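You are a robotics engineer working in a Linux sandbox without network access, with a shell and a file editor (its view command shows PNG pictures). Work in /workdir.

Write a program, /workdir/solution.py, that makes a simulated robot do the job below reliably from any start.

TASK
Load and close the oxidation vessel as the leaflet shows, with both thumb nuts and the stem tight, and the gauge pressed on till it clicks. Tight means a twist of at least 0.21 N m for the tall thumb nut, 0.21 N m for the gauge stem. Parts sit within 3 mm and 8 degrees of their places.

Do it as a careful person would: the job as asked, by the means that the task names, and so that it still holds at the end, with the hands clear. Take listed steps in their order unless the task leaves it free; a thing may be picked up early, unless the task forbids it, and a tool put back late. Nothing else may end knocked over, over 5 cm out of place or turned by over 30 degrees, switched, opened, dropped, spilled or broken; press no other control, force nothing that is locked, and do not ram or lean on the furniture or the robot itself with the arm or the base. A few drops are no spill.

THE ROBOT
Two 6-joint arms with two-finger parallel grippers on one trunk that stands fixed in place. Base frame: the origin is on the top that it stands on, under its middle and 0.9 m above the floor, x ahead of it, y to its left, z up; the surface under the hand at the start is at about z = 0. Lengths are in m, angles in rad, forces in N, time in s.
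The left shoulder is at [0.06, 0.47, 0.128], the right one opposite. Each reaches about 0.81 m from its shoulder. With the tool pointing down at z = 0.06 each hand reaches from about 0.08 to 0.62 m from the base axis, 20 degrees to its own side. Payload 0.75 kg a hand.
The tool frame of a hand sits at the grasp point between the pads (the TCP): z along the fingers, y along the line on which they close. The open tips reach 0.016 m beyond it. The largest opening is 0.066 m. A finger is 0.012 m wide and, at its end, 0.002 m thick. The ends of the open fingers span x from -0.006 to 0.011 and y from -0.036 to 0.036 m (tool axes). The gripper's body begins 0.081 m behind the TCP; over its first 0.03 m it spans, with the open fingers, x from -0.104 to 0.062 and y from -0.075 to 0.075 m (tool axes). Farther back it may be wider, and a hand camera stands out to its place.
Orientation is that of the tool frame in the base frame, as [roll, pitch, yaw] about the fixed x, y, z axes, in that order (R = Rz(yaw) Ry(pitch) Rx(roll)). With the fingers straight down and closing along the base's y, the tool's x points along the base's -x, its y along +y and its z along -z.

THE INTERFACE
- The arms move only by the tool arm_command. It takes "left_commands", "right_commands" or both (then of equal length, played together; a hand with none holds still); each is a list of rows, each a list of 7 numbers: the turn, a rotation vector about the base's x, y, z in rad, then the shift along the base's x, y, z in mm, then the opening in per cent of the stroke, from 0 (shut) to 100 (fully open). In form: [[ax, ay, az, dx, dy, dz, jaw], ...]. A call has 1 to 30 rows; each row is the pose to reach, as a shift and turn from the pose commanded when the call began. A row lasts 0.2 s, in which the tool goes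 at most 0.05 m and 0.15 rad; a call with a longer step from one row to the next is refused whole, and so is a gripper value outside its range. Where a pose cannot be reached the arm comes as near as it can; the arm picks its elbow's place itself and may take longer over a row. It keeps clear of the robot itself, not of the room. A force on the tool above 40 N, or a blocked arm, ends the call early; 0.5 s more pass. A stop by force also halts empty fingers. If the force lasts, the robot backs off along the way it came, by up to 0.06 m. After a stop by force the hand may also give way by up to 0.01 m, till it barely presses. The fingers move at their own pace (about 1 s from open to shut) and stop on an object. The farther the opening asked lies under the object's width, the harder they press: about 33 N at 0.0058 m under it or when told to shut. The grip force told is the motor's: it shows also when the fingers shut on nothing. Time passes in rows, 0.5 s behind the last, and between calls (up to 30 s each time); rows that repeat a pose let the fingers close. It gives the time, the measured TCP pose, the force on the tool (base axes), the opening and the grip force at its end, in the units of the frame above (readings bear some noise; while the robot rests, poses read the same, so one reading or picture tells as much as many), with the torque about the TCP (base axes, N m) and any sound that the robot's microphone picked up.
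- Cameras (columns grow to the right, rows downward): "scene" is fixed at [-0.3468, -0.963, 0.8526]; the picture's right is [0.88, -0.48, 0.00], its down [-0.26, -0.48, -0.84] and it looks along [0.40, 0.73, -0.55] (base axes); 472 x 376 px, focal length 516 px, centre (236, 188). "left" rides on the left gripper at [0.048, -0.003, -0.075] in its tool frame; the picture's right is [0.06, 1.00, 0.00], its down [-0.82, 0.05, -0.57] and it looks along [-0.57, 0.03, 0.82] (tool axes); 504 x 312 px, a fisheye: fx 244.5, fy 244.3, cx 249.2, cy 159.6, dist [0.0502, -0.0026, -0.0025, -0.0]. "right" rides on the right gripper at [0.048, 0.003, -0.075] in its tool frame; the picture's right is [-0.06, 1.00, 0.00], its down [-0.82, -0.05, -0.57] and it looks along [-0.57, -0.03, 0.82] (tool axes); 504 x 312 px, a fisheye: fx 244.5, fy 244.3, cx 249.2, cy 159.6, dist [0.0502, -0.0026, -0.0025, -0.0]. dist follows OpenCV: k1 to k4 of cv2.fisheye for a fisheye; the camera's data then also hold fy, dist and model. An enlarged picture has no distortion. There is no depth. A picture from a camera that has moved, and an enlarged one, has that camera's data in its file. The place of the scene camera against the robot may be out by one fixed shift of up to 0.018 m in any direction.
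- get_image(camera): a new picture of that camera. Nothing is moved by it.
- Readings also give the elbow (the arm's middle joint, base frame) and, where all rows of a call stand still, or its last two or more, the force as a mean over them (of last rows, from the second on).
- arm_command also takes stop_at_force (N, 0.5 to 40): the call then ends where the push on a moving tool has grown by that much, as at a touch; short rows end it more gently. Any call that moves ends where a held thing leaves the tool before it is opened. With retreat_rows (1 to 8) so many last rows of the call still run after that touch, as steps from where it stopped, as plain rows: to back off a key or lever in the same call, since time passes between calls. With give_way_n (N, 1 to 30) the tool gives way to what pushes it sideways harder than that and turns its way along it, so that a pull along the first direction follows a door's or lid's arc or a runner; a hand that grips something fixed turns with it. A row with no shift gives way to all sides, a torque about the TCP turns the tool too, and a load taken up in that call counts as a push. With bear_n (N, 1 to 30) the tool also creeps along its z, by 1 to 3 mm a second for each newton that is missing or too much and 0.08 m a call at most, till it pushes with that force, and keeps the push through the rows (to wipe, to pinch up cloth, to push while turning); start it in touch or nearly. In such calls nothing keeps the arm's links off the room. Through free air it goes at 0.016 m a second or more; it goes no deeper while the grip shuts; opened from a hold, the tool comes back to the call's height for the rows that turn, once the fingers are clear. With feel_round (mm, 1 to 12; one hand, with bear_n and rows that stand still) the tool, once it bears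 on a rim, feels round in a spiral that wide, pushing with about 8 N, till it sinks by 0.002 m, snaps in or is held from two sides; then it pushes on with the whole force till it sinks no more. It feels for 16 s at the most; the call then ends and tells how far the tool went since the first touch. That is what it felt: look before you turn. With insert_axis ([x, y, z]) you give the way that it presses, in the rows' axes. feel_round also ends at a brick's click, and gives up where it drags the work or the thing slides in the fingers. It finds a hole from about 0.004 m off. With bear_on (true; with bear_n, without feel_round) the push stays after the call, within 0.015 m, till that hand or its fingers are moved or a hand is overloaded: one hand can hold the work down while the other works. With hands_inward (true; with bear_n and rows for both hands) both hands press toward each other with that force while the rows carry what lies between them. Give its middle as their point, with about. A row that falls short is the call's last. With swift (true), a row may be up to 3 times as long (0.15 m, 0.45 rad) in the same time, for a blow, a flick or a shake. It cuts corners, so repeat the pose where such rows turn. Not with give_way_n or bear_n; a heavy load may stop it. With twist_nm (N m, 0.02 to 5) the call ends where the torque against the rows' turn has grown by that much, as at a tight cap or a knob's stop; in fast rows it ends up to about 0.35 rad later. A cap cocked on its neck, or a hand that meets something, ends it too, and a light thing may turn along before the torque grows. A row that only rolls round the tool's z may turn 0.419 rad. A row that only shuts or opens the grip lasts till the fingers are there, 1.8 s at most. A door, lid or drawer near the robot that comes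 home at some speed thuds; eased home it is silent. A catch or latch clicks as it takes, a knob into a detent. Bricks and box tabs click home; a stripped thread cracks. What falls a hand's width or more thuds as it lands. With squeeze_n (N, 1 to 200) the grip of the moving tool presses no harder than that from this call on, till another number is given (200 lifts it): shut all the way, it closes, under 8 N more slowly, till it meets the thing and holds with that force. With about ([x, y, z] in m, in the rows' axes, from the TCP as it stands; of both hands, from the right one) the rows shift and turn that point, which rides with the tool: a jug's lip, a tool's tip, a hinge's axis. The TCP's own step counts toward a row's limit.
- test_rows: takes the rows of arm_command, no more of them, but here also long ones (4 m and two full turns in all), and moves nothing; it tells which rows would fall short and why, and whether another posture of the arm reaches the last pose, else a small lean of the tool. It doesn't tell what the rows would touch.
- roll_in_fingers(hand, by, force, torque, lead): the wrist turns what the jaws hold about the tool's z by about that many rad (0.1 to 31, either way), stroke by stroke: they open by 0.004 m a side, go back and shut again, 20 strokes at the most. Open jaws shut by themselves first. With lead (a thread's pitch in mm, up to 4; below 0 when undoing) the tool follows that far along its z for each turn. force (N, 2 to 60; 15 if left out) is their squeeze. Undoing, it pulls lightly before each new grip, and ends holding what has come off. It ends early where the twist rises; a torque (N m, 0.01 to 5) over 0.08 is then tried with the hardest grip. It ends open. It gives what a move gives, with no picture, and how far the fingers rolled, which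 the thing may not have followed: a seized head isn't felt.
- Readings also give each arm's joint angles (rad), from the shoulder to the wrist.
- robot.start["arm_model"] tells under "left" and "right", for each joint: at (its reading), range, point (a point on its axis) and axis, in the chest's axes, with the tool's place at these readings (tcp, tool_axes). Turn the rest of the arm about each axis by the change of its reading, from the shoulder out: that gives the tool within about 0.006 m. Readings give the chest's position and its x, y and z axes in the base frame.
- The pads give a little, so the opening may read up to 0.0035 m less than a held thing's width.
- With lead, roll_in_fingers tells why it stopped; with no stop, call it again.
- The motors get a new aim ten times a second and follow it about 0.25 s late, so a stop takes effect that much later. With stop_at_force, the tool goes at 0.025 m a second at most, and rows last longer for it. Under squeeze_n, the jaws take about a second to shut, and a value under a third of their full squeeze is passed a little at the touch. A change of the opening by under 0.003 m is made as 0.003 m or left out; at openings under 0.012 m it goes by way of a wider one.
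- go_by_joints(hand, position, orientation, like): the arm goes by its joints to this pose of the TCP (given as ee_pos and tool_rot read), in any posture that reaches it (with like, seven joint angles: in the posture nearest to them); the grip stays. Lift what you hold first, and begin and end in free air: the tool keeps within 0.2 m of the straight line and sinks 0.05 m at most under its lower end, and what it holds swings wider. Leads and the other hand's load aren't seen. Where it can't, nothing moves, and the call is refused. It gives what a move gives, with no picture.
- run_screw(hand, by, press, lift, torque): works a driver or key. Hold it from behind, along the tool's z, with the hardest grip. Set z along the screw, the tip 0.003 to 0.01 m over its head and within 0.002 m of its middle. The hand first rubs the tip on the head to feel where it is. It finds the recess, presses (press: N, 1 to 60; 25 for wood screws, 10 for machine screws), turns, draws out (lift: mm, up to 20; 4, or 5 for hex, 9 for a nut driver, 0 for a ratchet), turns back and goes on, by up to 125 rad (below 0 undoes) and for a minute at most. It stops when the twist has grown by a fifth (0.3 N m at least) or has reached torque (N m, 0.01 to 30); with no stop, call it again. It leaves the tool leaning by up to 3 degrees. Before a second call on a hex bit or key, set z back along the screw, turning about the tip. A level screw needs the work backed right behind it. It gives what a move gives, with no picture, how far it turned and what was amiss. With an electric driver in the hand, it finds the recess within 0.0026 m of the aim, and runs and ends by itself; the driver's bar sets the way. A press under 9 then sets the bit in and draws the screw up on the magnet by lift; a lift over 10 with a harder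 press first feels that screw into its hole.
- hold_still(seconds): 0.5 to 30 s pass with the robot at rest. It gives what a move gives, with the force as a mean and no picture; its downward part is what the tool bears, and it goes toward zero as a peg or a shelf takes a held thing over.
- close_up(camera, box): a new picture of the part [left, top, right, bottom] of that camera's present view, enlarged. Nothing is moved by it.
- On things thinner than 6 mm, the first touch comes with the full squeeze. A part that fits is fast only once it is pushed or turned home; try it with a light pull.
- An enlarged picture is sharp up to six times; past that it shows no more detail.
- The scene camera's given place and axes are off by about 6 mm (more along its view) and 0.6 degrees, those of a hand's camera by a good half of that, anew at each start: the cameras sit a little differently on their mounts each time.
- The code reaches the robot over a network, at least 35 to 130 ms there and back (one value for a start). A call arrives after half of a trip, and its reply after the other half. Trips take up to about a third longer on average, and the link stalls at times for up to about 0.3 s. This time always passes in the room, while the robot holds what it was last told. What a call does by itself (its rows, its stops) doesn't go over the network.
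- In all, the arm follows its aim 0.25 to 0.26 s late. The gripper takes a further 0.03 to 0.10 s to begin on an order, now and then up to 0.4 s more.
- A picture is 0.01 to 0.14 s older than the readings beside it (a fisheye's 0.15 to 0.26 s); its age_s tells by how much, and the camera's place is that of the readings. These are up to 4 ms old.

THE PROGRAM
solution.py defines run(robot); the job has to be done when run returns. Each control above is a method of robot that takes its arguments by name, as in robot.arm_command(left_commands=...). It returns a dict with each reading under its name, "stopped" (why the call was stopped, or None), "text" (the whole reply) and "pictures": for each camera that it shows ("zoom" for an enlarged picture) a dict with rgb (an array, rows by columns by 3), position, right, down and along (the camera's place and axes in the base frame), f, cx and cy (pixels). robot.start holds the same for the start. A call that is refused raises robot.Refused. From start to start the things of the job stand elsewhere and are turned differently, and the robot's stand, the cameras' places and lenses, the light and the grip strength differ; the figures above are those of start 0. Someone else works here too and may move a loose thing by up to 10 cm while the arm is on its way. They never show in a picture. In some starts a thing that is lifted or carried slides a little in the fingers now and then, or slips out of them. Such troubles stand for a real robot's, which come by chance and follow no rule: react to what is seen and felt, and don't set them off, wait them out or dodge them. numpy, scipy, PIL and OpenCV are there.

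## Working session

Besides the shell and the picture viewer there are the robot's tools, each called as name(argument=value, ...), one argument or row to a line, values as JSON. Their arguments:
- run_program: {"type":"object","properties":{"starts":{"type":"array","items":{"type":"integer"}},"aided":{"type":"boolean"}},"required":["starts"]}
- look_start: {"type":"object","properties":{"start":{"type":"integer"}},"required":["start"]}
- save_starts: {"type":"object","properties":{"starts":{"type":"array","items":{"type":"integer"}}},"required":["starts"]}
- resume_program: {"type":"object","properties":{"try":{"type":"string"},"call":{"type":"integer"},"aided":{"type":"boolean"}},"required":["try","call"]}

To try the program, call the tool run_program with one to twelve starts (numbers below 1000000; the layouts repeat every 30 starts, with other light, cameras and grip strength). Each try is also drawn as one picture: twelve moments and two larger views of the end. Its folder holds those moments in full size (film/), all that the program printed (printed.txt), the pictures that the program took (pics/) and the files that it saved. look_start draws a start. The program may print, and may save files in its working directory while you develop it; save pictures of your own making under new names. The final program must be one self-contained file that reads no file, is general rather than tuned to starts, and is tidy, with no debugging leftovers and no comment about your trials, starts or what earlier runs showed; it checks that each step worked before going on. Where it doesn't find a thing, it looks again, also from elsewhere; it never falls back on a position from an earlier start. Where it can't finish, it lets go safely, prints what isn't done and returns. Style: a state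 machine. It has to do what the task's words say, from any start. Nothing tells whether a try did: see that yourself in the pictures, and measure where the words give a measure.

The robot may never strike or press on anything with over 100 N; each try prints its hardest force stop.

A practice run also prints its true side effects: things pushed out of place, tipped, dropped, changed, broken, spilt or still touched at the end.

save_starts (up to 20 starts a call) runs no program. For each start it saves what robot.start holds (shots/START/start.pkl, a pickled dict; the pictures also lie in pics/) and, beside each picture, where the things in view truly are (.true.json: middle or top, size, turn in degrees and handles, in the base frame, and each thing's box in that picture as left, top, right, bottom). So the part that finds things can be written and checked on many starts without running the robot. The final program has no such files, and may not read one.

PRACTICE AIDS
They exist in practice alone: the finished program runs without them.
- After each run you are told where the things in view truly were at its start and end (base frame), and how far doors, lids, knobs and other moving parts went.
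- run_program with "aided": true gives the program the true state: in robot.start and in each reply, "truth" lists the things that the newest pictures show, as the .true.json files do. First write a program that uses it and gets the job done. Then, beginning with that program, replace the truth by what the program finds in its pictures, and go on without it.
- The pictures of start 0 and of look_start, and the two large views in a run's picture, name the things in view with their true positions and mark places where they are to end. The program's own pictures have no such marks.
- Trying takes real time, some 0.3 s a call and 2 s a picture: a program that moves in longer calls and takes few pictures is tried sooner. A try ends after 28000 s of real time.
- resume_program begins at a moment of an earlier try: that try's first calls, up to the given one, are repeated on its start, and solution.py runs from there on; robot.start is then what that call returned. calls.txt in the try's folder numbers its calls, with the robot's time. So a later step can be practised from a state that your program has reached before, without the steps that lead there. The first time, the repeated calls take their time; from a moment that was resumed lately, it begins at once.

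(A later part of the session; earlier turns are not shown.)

```bash
cd /workdir; ls; wc -l src/*; cat /tmp/mock.txt | tail -40
```

```text
cal
dev
exp
notes
pics
runs
shots
solution.py
src
start0
view
   99 src/00_head.py
  129 src/10_shape.py
  225 src/20_vision.py
  271 src/30_arm.py
  126 src/40_room.py
   82 src/45_parts.py
   23 src/50_survey.py
  103 src/55_find.py
  160 src/60_scene.py
  152 src/70_plan.py
  360 src/80_job.py
 1730 total
The vessel is loaded and closed.
   sim 848 s, 337 moves, 137 pics, cpu 45
== 18 carry: there is no clear way for the left arm
carry: there is no clear way for the left arm
The vessel is loaded and closed.
   sim 801 s, 323 moves, 132 pics, cpu 25
== 19 The vessel is loaded and closed.
   sim 779 s, 321 moves, 137 pics, cpu 32
== 20 The vessel is loaded and closed.
   sim 769 s, 304 moves, 127 pics, cpu 18
== 21 The vessel is loaded and closed.
   sim 833 s, 332 moves, 137 pics, cpu 40
== 22 set_down: there is no clear way for the left arm
set_down: there is no clear way for the left arm
set_down: there is no clear way for the left arm
The vessel is loaded and closed.
   sim 860 s, 337 moves, 137 pics, cpu 41
== 23 reach: there is no clear way for the left arm
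reach: there is no clear way for the left arm
reach: there is no clear way for the left arm
reach: there is no clear way for the left arm
reach: there is no clear way for the left arm
reach: there is no clear way for the left arm
reach: there is no clear way for the left arm
reach: there is no clear way for the left arm
Not done: head, washer, washer, nut, nut, gasket, stem, gauge
   sim 196 s, 95 moves, 42 pics, cpu 4
== 24 The vessel is loaded and closed.
   sim 806 s, 321 moves, 132 pics, cpu 27
== 25 set_down: there is no clear way for the right arm
The vessel is loaded and closed.
   sim 812 s, 322 moves, 132 pics, cpu 30
== 26 The vessel is loaded and closed.
   sim 819 s, 330 moves, 137 pics, cpu 36
== 27 The vessel is loaded and closed.
   sim 782 s, 316 moves, 132 pics, cpu 21
== 28 The vessel is loaded and closed.
   sim 834 s, 328 moves, 132 pics, cpu 26
== 29 The vessel is loaded and closed.
   sim 813 s, 329 moves, 137 pics, cpu 32
```

```bash
cd /workdir; cat src/80_job.py
```

```text
# --------------------------------------------------------------------- job

SURVEY = {"left": [(0.28, 0.14), (0.08, 0.17), (0.16, 0.38), (0.33, 0.42), (0.5, 0.38), (0.46, 0.15)],
          "right": [(0.48, -0.29), (0.3, -0.3), (0.12, -0.29), (0.08, -0.06), (0.28, -0.04), (0.46, -0.06)]}
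STROKE = 2.6
TORQUE = 0.3
MOST_FAILURES = 7


class Job:
    """The state machine. Each state is a method that returns the next state; any trouble leads to recover."""

    def __init__(self, robot):
        self.refused = robot.Refused
        self.arms = [Arm(robot, side) for side in SURVEY]
        self.scene = Scene(self.arms)
        self.arm = self.part = self.move = self.shots = self.base = None
        self.state = self.survey

    def run(self):
        while self.state:
            try:
                self.state = self.state()
            except (Trouble, self.refused) as trouble:
                print("%s: %s" % (self.state.__name__, trouble))
                self.state = {self.recover: self.give_up, self.give_up: self.report,
                              self.clear_hands: self.report}.get(self.state, self.recover)

    # ---- helpers

    def use(self, arm):
        """Makes this the working arm and takes the other one out of the way."""
        for other in self.arms:
            if other is not arm and self.arm in (None, other):
                self.scene.park(other)
        self.arm = arm

    def sweep(self):
        """Pictures of the whole table from above."""
        shots = []
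        for arm in self.arms:
            self.use(arm)
            for x, y in SURVEY[arm.side]:
                self.scene.look_down(arm, np.array([x, y, 0]), (0.42, 0.48, 0.55))
                shots.append((arm, arm.snap(WIDE)))
        return shots

    def holding(self):
        return 0.6 * self.move.hold.width - MM < self.arm.opening < self.move.hold.width + 5 * MM

    @property
    def held(self):
        return self.arm.pose @ self.part.in_hand

    @property
    def load(self):
        return self.part.in_hand.at(self.part.shape.skin())

    def look_at_held(self, doubt):
        if not self.holding():
            raise Trouble("the %s is not in the hand" % self.part.name)
        self.scene.sight_held(self.arm, self.part, self.arm.look(self.arm.pose.at(self.load)), doubt)

    def miss(self, height, doubt):
        """Looks how far the held part is from a place so high over its seat."""
        if not self.holding():
            raise Trouble("the %s is not in the hand" % self.part.name)
        self.base = self.scene.sight_both(self.arm, self.part, doubt)
        return self.part.seat(self.base, height).p - self.held.p

    def let_go(self, pose):
        """Opens the fingers and draws them clear of the part, which stays at that pose."""
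        arm, part = self.arm, self.part
        tool = arm.pose
        tall = max((tool.at(TIP) - (tool @ self.move.hold.inverse()).at(part.shape.skin())) @ tool.axis)
        arm.open_to(self.move.hold.opening, squeeze_n=200)
        part.in_hand, part.pose, part.last_seen, part.rib_heading = None, pose, pose, None
        arm.back_off(max(tall, 0) + 0.025)
        arm.open_to(0.066)

    # ---- getting to know the table

    def survey(self):
        self.shots = self.sweep()
        for arm in self.arms:
            arm.find_camera([shot for its, shot in self.shots if its is arm])
        self.scene.find_vessel(self.shots)
        return self.calibrate

    def calibrate(self):
        """Each arm looks at the vessel in postures that differ as much as they can."""
        scene = self.scene
        for arm in self.arms[::-1]:
            self.use(arm)
            point = scene.vessel.pose.p * [1, 1, 0] + 0.06 * UP
            poses = [pose for distance in (0.33, 0.39, 0.46) for pose, slant in scene.outlooks(arm, point, distance)
                     if slant < 0.75]
            angles = np.array([arm.joints(pose) for pose in poses]) * [2, 2, 2, 2, 2, 1]
            chosen, seen = [np.linalg.norm(angles - angles.mean(0), axis=1).argmin()], 0
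            while len(chosen) < 9:
                chosen.append(np.linalg.norm(angles[:, None] - angles[chosen], axis=2).min(1).argmax())
            for k in chosen[:1] + sorted(chosen[1:6], key=lambda k: angles[k, 5]) + chosen[6:]:
                if seen < 6:
                    scene.go(arm, poses[k])
                    box = arm.box_round(scene.vessel.skin, 0.03 if seen else 0.055)
                    seen += scene.sight_vessel(arm, arm.snap(box), 1)
            if seen < 3:
                raise Trouble("the %s camera does not find the vessel" % arm.side)
        return self.take_stock

    def take_stock(self):
        scene = self.scene
        scene.leaflet = find_leaflet([arm.view(shot) for arm, shot in self.shots], scene.vessel.pose)
        scene.locate(scene.parts, self.shots)
        self.shots = None
        return self.choose

    # ---- one part after the other

    def choose(self):
        """Picks the next step of the leaflet. Both nuts are run down before either is tightened."""
        waiting = [part for part in self.scene.parts if not part.seated][:1]
        loose = [part for part in self.scene.parts[::-1] if part.seated and part.twists_left]
        if loose and not any(part.name == "nut" for part in waiting):
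            self.part = max(loose, key=lambda part: part.twists_left)
        elif waiting:
            self.part = waiting[0]
        else:
            return self.clear_hands
        return self.plan if self.part.pose else self.find

    def find(self):
        """Looks for a part that is not where it was: near its last place first, then all over the table."""
        scene, part, shots = self.scene, self.part, []
        for shift in ((0, 0), (0.1, 0.05), (-0.1, -0.05), (0.05, -0.12), (-0.05, 0.12)) if part.last_seen else ():
            point = np.r_[part.last_seen.p[:2] + shift, 0]
            self.use(min(self.arms, key=lambda arm: np.linalg.norm(arm.links.shoulder - point) - 0.12 * (arm is self.arm)))
            scene.look_down(self.arm, point, (0.36, 0.42, 0.5))
            shots.append((self.arm, self.arm.snap(WIDE)))
            scene.locate([part], shots, fallen=True)
            if part.pose:
                return self.plan
        scene.locate([part], shots + self.sweep(), fallen=True)
        if not part.pose:
            raise Trouble("the %s is not to be seen" % part.name)
        return self.plan

    def plan(self):
        self.move = Planner(self.scene, self.part, self.arm).next_move()
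        if self.move.score <= 0:
            name, self.part.pose = self.part.name, self.part.pose if self.part.seated else None
            raise Trouble("no arm can take the %s to its place" % name)
        self.use(self.move.arm)
        return self.reach

    def reach(self):
        """Brings the open fingers round the part, looking again at each stage."""
        arm, part, hold, scene = self.arm, self.part, self.move.hold, self.scene
        planned = part.pose
        tool = planned @ hold
        near = 0.006 + max((tool.at(TIP) - part.skin) @ tool.axis)

        def goal(doubt):
            seen = scene.sight(arm, part, doubt)
            if part.name == "head" or seen.lean > 0.5:
                return seen @ hold
            return Pose(seen.at(hold.centre) - tool.R @ hold.local(hold.centre), tool.R)

        arm.open_to(hold.opening)
        scene.go(arm, arm.nearest(tool.moved(-(near + 0.035) * tool.axis)), exact=True)
        place = goal(0.01)
        if np.linalg.norm(place.p - tool.p) > 0.025 or np.linalg.norm(place.R - tool.R) > 0.5:
            return self.plan
        for _ in range(3):
            arm.approach(place.moved(-near * place.axis), 1.1 * MM, 3)
            place = goal(2.5 * MM)
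            miss = arm.pose.local(place.p)
            log("grasp miss", miss * 1000, near)
            if np.hypot(*miss[:2]) < 1.6 * MM:
                break
        arm.aim = arm.q
        arm.move(arm.pose.moved((miss[2] - 0.5 * MM) * arm.pose.axis), 0.05, rest=1)
        miss = arm.pose.local(goal(1.5 * MM).p)
        log("grasp miss", miss * 1000)
        if miss[2] > 1.5 * MM:
            arm.move(arm.pose.moved(miss[2] * place.axis))
        return self.tighten if part.seated else self.lift

    def lift(self):
        arm, part, hold = self.arm, self.part, self.move.hold
        arm.open_to(0, squeeze_n=part.kind.squeeze)
        log("closed", arm.opening, arm.reply[arm.side + "_grip_force"])
        if not self.holding():
            raise Trouble("the fingers have missed the %s" % part.name)
        part.in_hand = arm.pose.inverse() @ part.pose
        part.in_hand.p[1] += part.kind.wall - part.in_hand.at(hold.centre)[1]
        part.pose = None
        arm.back_off(0.04, UP)
        self.look_at_held(2 * MM)
        log("held", arm.opening, part.in_hand.at(hold.centre) * 1000, np.degrees(turn_vector(part.in_hand.R @ hold.R)))
        return self.set_down if self.move.rest else self.carry

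    def set_down(self):
        """Stands or lays the part on the table, so that it can be taken anew in a better hold."""
        arm, part, rest = self.arm, self.part, self.move.rest
        self.scene.go(arm, rest.up(0.025) @ part.in_hand.inverse(), self.load, speed=0.15, exact=True)
        for doubt in (3 * MM, 1 * MM):
            self.look_at_held(doubt)
            level = swing(self.held.axis, rest.axis)
            log("setting", self.held.p, np.degrees(np.linalg.norm(turn_vector(level))))
            if np.linalg.norm(turn_vector(level)) < (0.1 if rest.lean > 0.5 else 0.02):
                break
            arm.approach(Pose(rest.p + 0.014 * UP, level @ self.held.R) @ part.in_hand.inverse(), 4 * MM)
        arm.push(-(arm.pose.at(self.load)[:, 2].min() + 0.007) * UP)
        log("set", self.held.p, np.degrees(self.held.lean))
        self.let_go(Pose([*self.held.p[:2], rest.p[2]], rest.R))
        return self.choose

    def carry(self):
        arm, part, kind = self.arm, self.part, self.part.kind
        seat = Planner(self.scene, part, arm).placing(arm, self.move.hold, part.in_hand).rest
        if seat is None:
            raise Trouble("the %s cannot be seated as it is held" % part.name)
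        over = seat.up(kind.entry - kind.seat + 0.012)
        over.p[2] = max(over.p[2], 0.13 * (part.name in ("ring", "head")))
        self.scene.go(arm, over @ part.in_hand.inverse(), self.load, speed=0.15, exact=True)
        self.scene.seen = self.scene.vessel.pose
        return self.align

    def align(self):
        """Brings the part right over its entry, by what the camera sees of both."""
        arm, part = self.arm, self.part
        height = part.kind.entry - part.kind.seat + 0.004
        for k in range(6):
            miss, held = self.miss(height, 1.5 * MM if k else 4.5 * MM), self.held
            seat = part.seat(self.base, height)
            R = swing(held.axis, UP) @ held.R
            if part.name == "head":
                R = turn(UP * wrap(seat.yaw - Pose(R=R).yaw, np.pi)) @ R
            askew = turn_vector(R @ held.R.T) * [1, 1, 2.5]
            log("miss", miss * 1000, np.degrees(askew))
            if k == 5 or k and (np.linalg.norm(miss * [1, 1, 0.1]) < (0.5 + 0.1 * k) * MM
                                and np.linalg.norm(askew) < 0.02 + 0.005 * k):
                return self.insert
            arm.approach(Pose(seat.p, R) @ part.in_hand.inverse(), 0.55 * MM if k else 0.9 * MM, 4, part.in_hand.p)

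    def insert(self):
        """Lowers the part, first just into its entry and then all the way."""
        arm, part, kind = self.arm, self.part, self.part.kind
        entry, lowest = kind.entry - kind.seat, kind.drop + kind.thread
        heights = [entry - 0.004] if part.name == "gauge" else [entry - 0.009, lowest] if entry > lowest + 0.016 else [lowest]
        above = self.held.p[2] - part.seat(self.base).p[2]
        arm.aim = arm.q
        for height in heights:
            arm.push(-(above - height + (0.004 if height == kind.thread else 0)) * UP)
            miss = self.miss(0, 2 * MM)
            above = -miss[2]
            log("lowered", -miss * 1000, "wanted", height * 1000, np.degrees(self.held.lean), arm.reply[arm.side + "_wrist_force"])
            if above > height + 0.0045:
                raise Trouble("the %s does not go in" % part.name)
        return self.screw if kind.thread else self.press if part.name == "gauge" else self.release

    def screw(self):
        """Runs a nut or the stem down its thread with a light grip, till it is nearly home."""
        arm, part, hold = self.arm, self.part, self.move.hold
        part.in_hand, part.pose = None, part.seat(height=part.kind.thread)
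        level = arm.pose.p[2] - part.kind.thread
        while True:
            angle = min(STROKE - arm.q[5], 2 * np.pi * (part.turns_left - 0.2))
            part.turns_left -= arm.spin(angle, twist_nm=0.15) / (2 * np.pi)
            log("stroke", part.turns_left, arm.pose.p * 1000, arm.opening, arm.reply[arm.side + "_moment"], arm.reply[arm.side + "_wrist_force"])
            if arm.reply["stopped"] or part.turns_left < 0.25:
                break
            arm.open_to(hold.width + 0.009)
            arm.spin(-STROKE - arm.q[5])
            sink = level + part.turns_left * PITCH - arm.pose.p[2]
            if abs(sink) > 1.5 * MM:
                arm.aim = arm.q
                arm.move(arm.pose.up(sink))
            arm.open_to(0, squeeze_n=12)
            if not self.holding():
                raise Trouble("the %s has not taken its thread" % part.name)
        if any(other.name == part.name and not other.seated for other in self.scene.parts if other is not part):
            return self.release
        return self.tighten

    def tighten(self):
        arm, part = self.arm, self.part
        arm.open_to(self.move.hold.width + 0.009, squeeze_n=200)
        arm.spin(-1.2 - arm.q[5])
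        for _ in range(6):
            tight = arm.twist(2 * np.pi, TORQUE)
            log("twist", arm.reply["stopped"], arm.reply.get("fingers rolled"), arm.reply.get("strokes"), arm.pose.p * 1000, arm.q)
            if tight:
                part.twists_left -= 1
                return self.release
            if arm.reply["stopped"]:
                break
        raise Trouble("the %s does not come tight" % part.name)

    def press(self):
        """Presses the gauge on till it clicks."""
        for force in (15, 30):
            heard = self.arm.bear(force, 12)
            log("PRESS", force, heard[-1500:], self.miss(0, 2 * MM) * 1000)
            if "click" in heard:
                break
        return self.release

    def release(self):
        self.let_go(self.part.seat())
        return self.check

    def check(self):
        """Looks whether the part sits where it belongs."""
        part = self.part
        found = self.scene.inspect(self.arm, part)
        if found.quality < 0.15:
            part.pose, part.seated = None, False
            raise Trouble("the %s is not on its seat" % part.name)
        part.seated = True
        return self.choose

    # ---- endings

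    def recover(self):
        """Gets the hand out of trouble and starts the step again, unless it has failed too often."""
        arm, part = self.arm, self.part
        if part is None:
            return self.give_up
        part.failures += 1
        if part.failures > MOST_FAILURES:
            return self.give_up
        if part.in_hand and self.holding():
            arm.back_off(0.03, UP)
            return self.set_down if self.move.rest else self.carry
        if part.in_hand:
            part.last_seen, part.in_hand = self.held, None
        if arm.jaw < 100:
            arm.open_to(self.move.hold.opening, squeeze_n=200)
        if arm.pose.p[2] < 0.25:
            arm.back_off(0.05)
        arm.open_to(0.066)
        return self.choose

    def give_up(self):
        return self.clear_hands

    def clear_hands(self):
        for arm in self.arms:
            self.scene.park(arm)
        return self.report

    def report(self):
        undone = [part.name for part in self.scene.parts if not part.seated or part.twists_left]
        print("Not done: " + ", ".join(undone) if undone else "The vessel is loaded and closed.")


def run(robot):
    Job(robot).run()
```

```bash
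cd /workdir; cat src/00_head.py src/10_shape.py src/20_vision.py
```

```text
"""Loads and closes the oxidation vessel.

The hand cameras find every part by fitting its known shape to the edges in a
picture. The arms are calibrated against the finger tips and the bolted-down
vessel. A state machine then takes the parts one by one, in the leaflet's
order, through find, grasp, place and check.

Lengths are in metres, except in the shape tables, which are in millimetres.
"""
import collections
import functools
import itertools

import cv2
import numpy as np
from scipy.optimize import least_squares
from scipy.spatial.transform import Rotation

MM = 0.001
UP = np.array([0.0, 0.0, 1.0])


# ---------------------------------------------------------------- geometry

def turn(vector):
    """Rotation matrix of a rotation vector."""
    return cv2.Rodrigues(np.asarray(vector, float))[0]


def turn_vector(matrix):
    return Rotation.from_matrix(matrix).as_rotvec()


def unit(v):
    return v / (np.linalg.norm(v, axis=-1, keepdims=True) + 1e-12)


def wrap(angle, period=2 * np.pi):
    return (angle + period / 2) % period - period / 2


def swing(a, b):
    """Shortest rotation that takes direction a to direction b."""
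    axis = np.cross(a, b)
    return turn(unit(axis) * np.arctan2(np.linalg.norm(axis), a @ b))


class Pose:
    """A place p and an orientation R."""

    def __init__(self, p=(0, 0, 0), R=None):
        self.p = np.array(p, float)
        self.R = np.eye(3) if R is None else np.array(R, float)

    def __matmul__(self, other):
        return Pose(self.at(other.p), self.R @ other.R)

    def at(self, points):
        """Points of this frame, in the outer frame."""
        return np.asarray(points) @ self.R.T + self.p

    def local(self, points):
        """Points of the outer frame, in this frame."""
        return (np.asarray(points) - self.p) @ self.R

    def inverse(self):
        return Pose(-self.p @ self.R, self.R.T)

    def moved(self, shift, spin=(0, 0, 0), about=None):
        """This pose turned about a point (its own by default), then shifted."""
        about = self.p if about is None else about
        S = turn(spin)
        return Pose(about + S @ (self.p - about) + shift, S @ self.R)

    def up(self, height):
        return Pose(self.p + height * UP, self.R)

    @property
    def axis(self):
        return self.R[:, 2]

    @property
    def yaw(self):
        return np.arctan2(self.R[1, 0] - self.R[0, 1], self.R[0, 0] + self.R[1, 1])

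    @property
    def lean(self):
        return np.arccos(np.clip(self.R[2, 2], -1, 1))


def upright(p, yaw=0.0):
    return Pose(p, turn(yaw * UP))


def hand_turn(yaw, tilt=0.0, roll=0.0):
    """Fingers down, camera facing the heading yaw; a positive tilt raises the camera."""
    return turn(yaw * UP) @ np.diag([-1.0, 1.0, -1.0]) @ turn([0, tilt, 0]) @ turn([roll, 0, 0])


# ------------------------------------------------------------------ shapes

PLAIN, WARM, BLUE, BLACK, WHITE, DULL, SHINY, CLEAR = range(8)
WARMTH = np.array([0, 1, -1, 0, 0, 0, 0])
DARKNESS = np.array([0, 0, 0, 1, 0, 0, 0])
# For each colour, against the table's: the least brightness and warmth, and the most.
LOOKS = np.array([[[0.45, -0.07], [3, 0.07]], [[0, 0.15], [3, 1]], [[0.2, -1], [0.88, -0.02]],
                  [[0, -0.07], [0.38, 0.07]], [[0.9, -0.02], [3, 0.05]], [[0.42, -0.04], [0.74, 0.04]],
                  [[0.72, -0.07], [3, 0.05]]])


def body(colour, *profile, at=(0, 0), edges=True):
    """A solid of revolution: its outline as radius, height, radius, height, ..."""
    return colour, np.reshape(profile, (-1, 2)) * MM, np.array(at) * MM, edges


class Shape:
    """A part made of solids of revolution whose axes run along its z."""

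    def __init__(self, *bodies):
        self.bodies = bodies
        faces, rims, sides, drums = [], [], [], []
        for colour, outline, (x, y), edges in bodies:
            for (r0, z0), (r1, z1) in zip(outline, outline[1:]):
                faces.append((x, y, r0, z0, r1, z1 + 1e-6 * (z0 == z1), colour))
                if r0 == r1 and z1 > z0:
                    drums.append((x, y, r0, z0, z1 + 1.5 * MM * (z1 - z0 > 4 * MM)))
                    if edges and z1 - z0 > 3 * MM:
                        sides.append((x, y, r0, z0, z1))
            rims += [(x, y, r, z) for r, z in outline if edges and r > 0]
        self.faces = np.array([face for face in faces if face[-1] != CLEAR])
        self.drums = np.array(drums)
        self.rims = np.array(sorted(set(rims))).reshape(-1, 4)
        self.sides = np.array(sides).reshape(-1, 5)
        x, y, r0, z0, r1, z1, _ = np.array(faces).T
        self.height = max(z0.max(), z1.max())
        self.radius = (np.hypot(x, y) + np.maximum(r0, r1)).max()
        self.middle = np.array([0, 0, self.height / 2])
        self.size = np.hypot(self.radius, self.height / 2)

    def plus(self, other, pose):
        """This part with another one fixed to it, upright at the given pose."""
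        return Shape(*self.bodies, *[(colour, outline + [0, pose.p[2]], pose.at([*at, 0])[:2], edges)
                                     for colour, outline, at, edges in other.bodies])

    def distance(self, points):
        """How far each point lies outside the part."""
        x, y, r, z0, z1 = self.drums.T
        px, py, pz = points.T[:, :, None]
        out, over = np.hypot(px - x, py - y) - r, np.maximum(z0 - pz, pz - z1)
        return (np.hypot(np.maximum(out, 0), np.maximum(over, 0)) + np.minimum(np.maximum(out, over), 0)).min(1)

    def skin(self):
        """A few points all over the part."""
        a = np.linspace(0, 2 * np.pi, 10, endpoint=False)
        return np.vstack([np.c_[x + r * np.cos(a), y + r * np.sin(a), np.full(10, z)]
                          for x, y, r, z0, z1 in self.drums for z in (z0, z1)])

    def edges(self, eye, step):
        """Points on the rims and outlines as seen from eye, and their directions."""
        points, along = [], []
        for x, y, r, z in self.rims:
            count = max(10, int(2 * np.pi * r / step))
            a = 2 * np.pi * (np.arange(count) + 0.5) / count
            points.append(np.c_[x + r * np.cos(a), y + r * np.sin(a), np.full(count, z)])
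            along.append(np.c_[-np.sin(a), np.cos(a), np.zeros(count)])
        for x, y, r, z0, z1 in self.sides:
            away = np.hypot(eye[0] - x, eye[1] - y)
            if away > 1.05 * r:
                count = max(3, int((z1 - z0) / step))
                z = z0 + (z1 - z0) * (np.arange(count) + 0.5) / count
                for side in (1, -1):
                    a = np.arctan2(eye[1] - y, eye[0] - x) + side * np.arccos(r / away)
                    points.append(np.c_[np.full(count, x + r * np.cos(a)),
                                        np.full(count, y + r * np.sin(a)), z])
                    along.append(np.tile(UP, (count, 1)))
        return np.vstack(points), np.vstack(along)

    def cast(self, eye, rays):
        """How far each ray from eye runs till it meets the part, and the colour there."""
        x, y, r0, z0, r1, z1, colour = self.faces.T
        slope = (r1 - r0) / (z1 - z0)
        dx, dy, dz = rays.T[:, :, None]
        ex, ey, er, dr = eye[0] - x, eye[1] - y, r0 + slope * (eye[2] - z0), slope * dz
        a = dx * dx + dy * dy - dr * dr
        b = ex * dx + ey * dy - er * dr
        square = (er * dx - ex * dr) ** 2 + (er * dy - ey * dr) ** 2 - (ex * dy - ey * dx) ** 2
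        root = np.sqrt(np.maximum(square, 0))
        depth = np.full(a.shape, np.inf)
        for t in ((-b - root) / a, (-b + root) / a):
            share = (eye[2] + t * dz - z0) / (z1 - z0)
            depth = np.where((square > 0) & (t > 0) & (share >= 0) & (share <= 1) & (t < depth), t, depth)
        nearest = depth.min(1)
        return nearest, np.where(np.isfinite(nearest), colour[depth.argmin(1)], PLAIN).astype(int)


def washer(colour, inner, outer, thick, at=(0, 0)):
    return body(colour, inner, 0, outer, 0, outer, thick, inner, thick, inner, 0, at=at)


def ears(bottom, top):
    """The tapered arms from the middle out to the studs; they only hide what is behind them."""
    return [body(PLAIN, 0, bottom, r, bottom, r, top, 0, top, at=(side * x, 0), edges=False)
            for side in (1, -1) for x, r in ((38, 13), (50, 10.5))]


STUD = 62
VESSEL = Shape(
    body(PLAIN, 51.8, 0, 51.8, 7.2, 30, 7.2, 30, 80),
    body(PLAIN, 30, 80, 30.9, 80, 30.9, 87.9, 24.9, 87.9, 23.7, 86.7, 23.7, 20, 0, 20),
    *[body(PLAIN, 0, 78, 11.8, 78, 11.8, 87.9, 3.8, 87.9, 3.8, 110, 0, 110, at=(x, 0)) for x in (STUD, -STUD)],
    *[body(PLAIN, 4.1, 7.2, 4.1, 9.4, 0, 9.4, at=at) for at in itertools.product((30.5, -30.5), repeat=2)],
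    *ears(81, 87))
LINER = Shape(body(BLUE, 23.1, 71.7, 23.1, 77.4), body(CLEAR, 23, 0, 23, 84, 20.5, 84))
COIL = Shape(body(WARM, 16.3, 1, 18.8, 1, 18.8, 73, 16.3, 73, 16.3, 1))
COVER = Shape(body(WHITE, 0, 0, 20, 0, 20, 3.2, edges=False),
              body(WHITE, 0, 3.2, 23, 3.2, 23, 8, 22, 9, 7.5, 9, 7.5, 15.5, 6, 17, 0, 17))
SPRING = Shape(body(DULL, 9.2, 1, 11.2, 1, 11.2, 15, 9.2, 15, 9.2, 1))
RING = Shape(washer(BLACK, 23.8, 29.5, 3))
HEAD = Shape(body(PLAIN, 0, 0, 31, 0, 31, 8, 28, 8, 28, 38, 26, 40, 4.7, 40, 4.7, 49.3, 4, 50, 0, 50),
             *[washer(PLAIN, 4.72, 12, 8, at=(x, 0)) for x in (STUD, -STUD)], *ears(0, 7.5))
WASHER = Shape(washer(SHINY, 4.8, 10, 2))
NUT = Shape(body(WARM, 4.2, 20, 4.2, 1, 5.4, 0, 7.8, 0, 7.8, 26.2),
            body(BLACK, 7.8, 26.2, 13.9, 26.2, 13.9, 38.6, 12.5, 40, 0, 40))
GASKET = Shape(washer(WARM, 5.4, 12, 2))
STEM = Shape(body(DULL, 0, 0, 13.8, 0, 13.8, 16, 6, 16, 6, 44),
             body(WARM, 6, 44, 9.25, 44, 9.25, 61, 5.5, 61, 4.1, 59.5, 4.1, 49))
GAUGE = Shape(body(WARM, 0, 0, 3.6, 0, 3.6, 19.5), body(PLAIN, 0, 19.5, 26, 19.5, 26, 36.8, 23.8, 38.5),
              body(WHITE, 23.8, 38.5, 0, 38.5), body(BLACK, 1.85, 38.5, 1.85, 39, 0, 39))
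# ------------------------------------------------------------------ vision

BORDER = 56


class View:
    """An undistorted picture, the camera's pose, and where the fingers hide it."""

    def __init__(self, picture, camera, fingers=()):
        self.rgb, self.camera, self.f = picture["rgb"], camera, picture["f"]
        self.centre = np.array([picture["cx"], picture["cy"]]) - 0.5
        rgb = cv2.GaussianBlur(self.rgb.astype(np.float32), (0, 0), 0.8)
        tone = np.sqrt(rgb * 255 + 400)
        warmth = 200 * (rgb[..., 0] - rgb[..., 2]) / (rgb[..., 0] + rgb[..., 2] + 40)
        self.layers = np.dstack([tone, warmth])
        self.free = np.zeros(rgb.shape[:2], np.uint8)
        self.free[7:-7, 7:-7] = 1
        self.slopes = {}
        for corners in fingers:
            self.hide(corners)

    def hide(self, corners):
        """Leaves out of account what the solid with these corners covers."""
        hull = cv2.convexHull(np.round(self.pixel(corners)).astype(np.int32))
        cv2.fillConvexPoly(self.free, hull, 0)
        cv2.polylines(self.free, [hull], True, 0, 7)
        self.slopes = {}

    def paint(self):
        """Brightness and warmth of each pixel, against the table's."""
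        some = self.rgb[self.free > 0][::20].astype(np.float32)
        ranked = some[np.argsort(some.sum(1))]
        rgb = self.rgb / (np.median(ranked[int(0.45 * len(some)):int(0.85 * len(some))], 0) + 1)
        return np.dstack([rgb.mean(2), (rgb[..., 0] - rgb[..., 2]) / (rgb[..., 0] + rgb[..., 2] + 0.2)])

    def pixel(self, points):
        v = self.camera.local(points)
        return self.centre + self.f * v[..., :2] / np.maximum(v[..., 2:], 0.005)

    def ray(self, pixels):
        a = (np.asarray(pixels, float) - self.centre) / self.f
        return unit(np.concatenate([a, np.ones(a.shape[:-1] + (1,))], -1) @ self.camera.R.T)

    def on_level(self, pixels, height):
        ray = self.ray(pixels)
        return self.camera.p + ray * (height - self.camera.p[2]) / ray[..., 2:]

    def sees(self, pixels):
        i = np.clip(np.round(pixels), 0, np.array(self.free.shape[::-1]) - 1).astype(int)
        return self.free[i[..., 1], i[..., 0]] > 0

    def sample(self, pixels):
        grid = np.asarray(pixels, np.float32)
        return cv2.remap(self.layers, grid[..., 0], grid[..., 1], cv2.INTER_LINEAR,
                         borderMode=cv2.BORDER_REPLICATE)

    def edge_maps(self, shrink):
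        if shrink not in self.slopes:
            small = cv2.resize(self.layers, None, fx=1 / shrink, fy=1 / shrink, interpolation=cv2.INTER_AREA)
            free = cv2.resize(self.free, small.shape[1::-1], interpolation=cv2.INTER_NEAREST)
            maps = cv2.GaussianBlur(edge_maps(small) * free[..., None], (0, 0), 1.0)
            self.slopes[shrink] = cv2.copyMakeBorder(maps, *[BORDER] * 4, cv2.BORDER_CONSTANT)
        return self.slopes[shrink]


def edge_maps(layers):
    """Six maps: edge direction (as a double angle), rise of warmth, rise of brightness."""
    gx, gy = (cv2.Sobel(layers, cv2.CV_32F, *order) / 8 for order in ((1, 0), (0, 1)))
    xx, xy, yy = ((a[..., :3] * b[..., :3]).mean(2) for a, b in ((gx, gx), (gx, gy), (gy, gy)))
    plain = 1 / (xx + yy + 3.0 ** 2)
    warm = 1 / np.sqrt(gx[..., 3] ** 2 + gy[..., 3] ** 2 + 8.0 ** 2)
    lx, ly = gx[..., :3].mean(2), gy[..., :3].mean(2)
    light = 1 / np.sqrt(lx ** 2 + ly ** 2 + 10.0 ** 2)
    return np.dstack([(xx - yy) * plain, 2 * xy * plain, gx[..., 3] * warm, gy[..., 3] * warm,
                      lx * light, ly * light])


class Outline:
    """The edges that a shape should show in a view, with the colour step across each."""

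    def __init__(self, view, shape, pose, others=(), spacing=4.0, margin=0):
        eye = view.camera.p
        grain = np.linalg.norm(pose.at(shape.middle) - eye) / view.f
        local, along = shape.edges(pose.local(eye), spacing * grain)
        points = pose.at(local)
        pixels = view.pixel(points)
        along = unit(view.pixel(pose.at(local + 1e-4 * along)) - pixels)
        normal = np.c_[along[:, 1], -along[:, 0]]
        keep = (abs(pixels - 252) < 252 + margin).all(1) if margin else view.sees(pixels)
        local, points, pixels, normal = local[keep], points[keep], pixels[keep], normal[keep]
        rays = view.ray(np.vstack([pixels + 0.8 * normal, pixels - 0.8 * normal]))
        depth, colour = shape.cast(pose.local(eye), rays @ pose.R)
        for other, place in others:
            nearer, its = other.cast(place.local(eye), rays @ place.R)
            depth, colour = np.minimum(depth, nearer), np.where(nearer < depth, its, colour)
        depth, colour = depth.reshape(2, -1), colour.reshape(2, -1)
        keep = depth.max(0) > np.linalg.norm(points - eye, axis=1) - 0.4 * MM - 1.5 * grain
        self.local, self.pixels, self.normal = local[keep], pixels[keep], normal[keep]
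        self.warm = np.sign(WARMTH[colour[0]] - WARMTH[colour[1]])[keep]
        self.light = (DARKNESS[colour[1]] - DARKNESS[colour[0]])[keep] * (self.warm == 0)
        self.weight = np.where((self.warm != 0) | (self.light != 0), 2.0, 1.0)

    def weights(self):
        """What each point wants to see in the six edge maps."""
        nx, ny = self.normal.T
        return np.c_[nx * nx - ny * ny, 2 * nx * ny, 2 * self.warm[:, None] * self.normal,
                     1.5 * self.light[:, None] * self.normal].astype(np.float32)

    def best_shift(self, view, reach):
        """The shift in the picture, of up to reach pixels, that lays most points on edges."""
        shrink = 2 if reach < 70 else 3
        w = int(reach / shrink) + 1
        maps = view.edge_maps(shrink)
        skip = 1 + len(self.pixels) // 160
        total = np.zeros((2 * w + 1, 2 * w + 1), np.float32)
        corners = np.floor((self.pixels[::skip] + 0.5) / shrink).astype(int) + BORDER - w
        for (x, y), wants in zip(corners, self.weights()[::skip]):
            total += maps[y:y + 2 * w + 1, x:x + 2 * w + 1] @ wants
        y, x = np.unravel_index(total.argmax(), total.shape)
        return (np.array([x, y]) - w) * shrink, total.max() / self.weight[::skip].sum()


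def nearest_edges(view, pixels, normal, warm, light, reach):
    """For each point, how far along its normal the likeliest edge lies, and how clear it is."""
    steps = np.arange(-reach - 1, reach + 1.01, 0.5)
    line = pixels[:, None] + normal[:, None] * steps[:, None]
    aside = 1.3 * np.c_[-normal[:, 1], normal[:, 0]][:, None]
    values = sum(view.sample(line + k * aside) for k in (-1, 0, 1)) / 3
    rise, steps = values[:, 2:] - values[:, :-2], steps[1:-1]
    plain = np.linalg.norm(rise[..., :3], axis=2) / np.sqrt(3)
    signed = np.maximum(0.7 * warm[:, None] * rise[..., 3] + 0.6 * light[:, None] * rise[..., :3].mean(2), 0)
    strength = np.where(((warm != 0) | (light != 0))[:, None], signed + 0.1 * plain, plain)
    peak = np.zeros_like(strength)
    inner = strength[:, 1:-1]
    peak[:, 1:-1] = inner * ((inner >= strength[:, :-2]) & (inner > strength[:, 2:]))
    best = (peak / (peak + 8) * np.exp(-0.5 * (steps / (0.6 * reach)) ** 2)).argmax(1).clip(1, len(steps) - 2)
    rows = np.arange(len(pixels))
    a, b, c = (strength[rows, best + k] for k in (-1, 0, 1))
    offset = steps[best] + 0.5 * np.clip(0.5 * (a - c) / (a - 2 * b + c - 1e-9), -1, 1)
    return offset, np.clip((peak[rows, best] - 1.2) / 4, 0, 1)


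class Fit:
    """A shape's pose in a view. quality is the share of its edges that were found."""

    def __init__(self, pose, quality=0.0, count=0, cost=0.0):
        self.pose, self.quality, self.count, self.cost = pose, quality, count, cost


def refine(view, shape, pose, guess, stiffness, others, reaches):
    """Moves a pose onto the nearest edges; stiffness ties it to the guess."""
    pivot = guess.at(shape.middle)
    for reach in reaches:
        seen = Outline(view, shape, pose, others)
        if len(seen.pixels) < 12:
            return Fit(guess)
        offset, clear = nearest_edges(view, seen.pixels, seen.normal, seen.warm, seen.light, reach)
        target = seen.pixels + seen.normal * offset[:, None]
        for _ in range(3):
            points, middle = pose.at(seen.local), pose.at(shape.middle)
            v = view.camera.local(points)
            miss = ((view.pixel(points) - target) * seen.normal).sum(1)
            pull = np.c_[seen.normal, -(seen.normal * v[:, :2]).sum(1) / v[:, 2]] * (view.f / v[:, 2:])
            pull = pull @ view.camera.R.T
            J = np.c_[pull, np.cross(points - middle, pull)]
            w = 0.15 * clear * seen.weight / (1 + (miss / max(0.5, reach / 4)) ** 2)
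            off = np.r_[middle - pivot, turn_vector(pose.R @ guess.R.T)]
            step = -np.linalg.solve(J.T @ (J * w[:, None]) + stiffness, J.T @ (w * miss) + stiffness @ off)
            pose = pose.moved(step[:3], step[3:], middle)
    found = clear * np.exp(-0.5 * (miss / (0.6 + view.f / 3000)) ** 2)
    return Fit(pose, found @ seen.weight / seen.weight.sum(), len(found), off @ stiffness @ off)


def spread(shift, spin, axes=np.eye(3)):
    """Stiffness of a guess that is good to so many metres and radians along the given axes."""
    out = np.zeros((6, 6))
    out[:3, :3] = axes @ np.diag(np.broadcast_to(shift, 3) ** -2.0) @ axes.T
    out[3:, 3:] = axes @ np.diag(np.broadcast_to(spin, 3) ** -2.0) @ axes.T
    return out


def fit(view, shape, guesses, stiffness, others=(), tries=4):
    """The pose near one of the guesses at which the shape best matches the view."""
    starts = []
    loose = np.linalg.inv(stiffness)[:3, :3]
    for guess in guesses:
        sight = guess.at(shape.middle) - view.camera.p
        distance, way = np.linalg.norm(sight), unit(sight)
        across = np.eye(3) - np.outer(way, way)
        reach = 2.5 * np.sqrt(np.linalg.eigvalsh(across @ loose @ across)[-1]) * view.f / distance
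        deep = 1 / np.sqrt(way @ stiffness[:3, :3] @ way)
        notch = 2.5 * distance ** 2 / (view.f * shape.size)
        notches = min(4, int(2.2 * deep / notch))
        for k in range(-notches, notches + 1):
            pose = guess.moved(way * k * max(notch, 0.5 * deep))
            seen = Outline(view, shape, pose, others, 6.0)
            if len(seen.pixels) >= 10:
                shift, score = seen.best_shift(view, np.clip(reach, 4, 150))
                middle = pose.at(shape.middle)
                ray = view.ray(view.pixel(middle) + shift)
                length = (ray @ stiffness[:3, :3] @ (middle - view.camera.p)) / (ray @ stiffness[:3, :3] @ ray)
                starts.append((score, pose.moved(view.camera.p + ray * length - middle), guess))
    starts.sort(key=lambda s: -s[0])
    fits = [refine(view, shape, pose, guess, stiffness, others, (6, 4, 3, 2, 2))
            for _, pose, guess in starts[:tries]]
    return max(fits, key=lambda f: f.quality - 0.002 * f.cost, default=Fit(guesses[0]))


def likeness(view, shape, pose, others=()):
    """How well the picture's colours suit the shape's, from 0 to 1."""
    outline = view.pixel(pose.at(shape.skin()))
    pixels = np.stack(np.meshgrid(*np.linspace(outline.min(0), outline.max(0), 36).T), -1).reshape(-1, 2)
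    pixels = pixels[view.sees(pixels)]
    rays, eye = view.ray(pixels), view.camera.p
    depth, colour = shape.cast(pose.local(eye), rays @ pose.R)
    for other, place in others:
        depth[other.cast(place.local(eye), rays @ place.R)[0] < depth] = np.inf
    seen, colour = view.paint[tuple(pixels[depth < np.inf].round().astype(int).T[::-1])], colour[depth < np.inf]
    suits = 1.0
    for one in np.flatnonzero(np.bincount(colour) > max(6, 0.06 * len(colour))):
        middle = np.median(seen[colour == one], 0)
        off = (middle - np.clip(middle, *LOOKS[one])) / [0.1, 0.04]
        suits /= 1 + off @ off
    return suits
```

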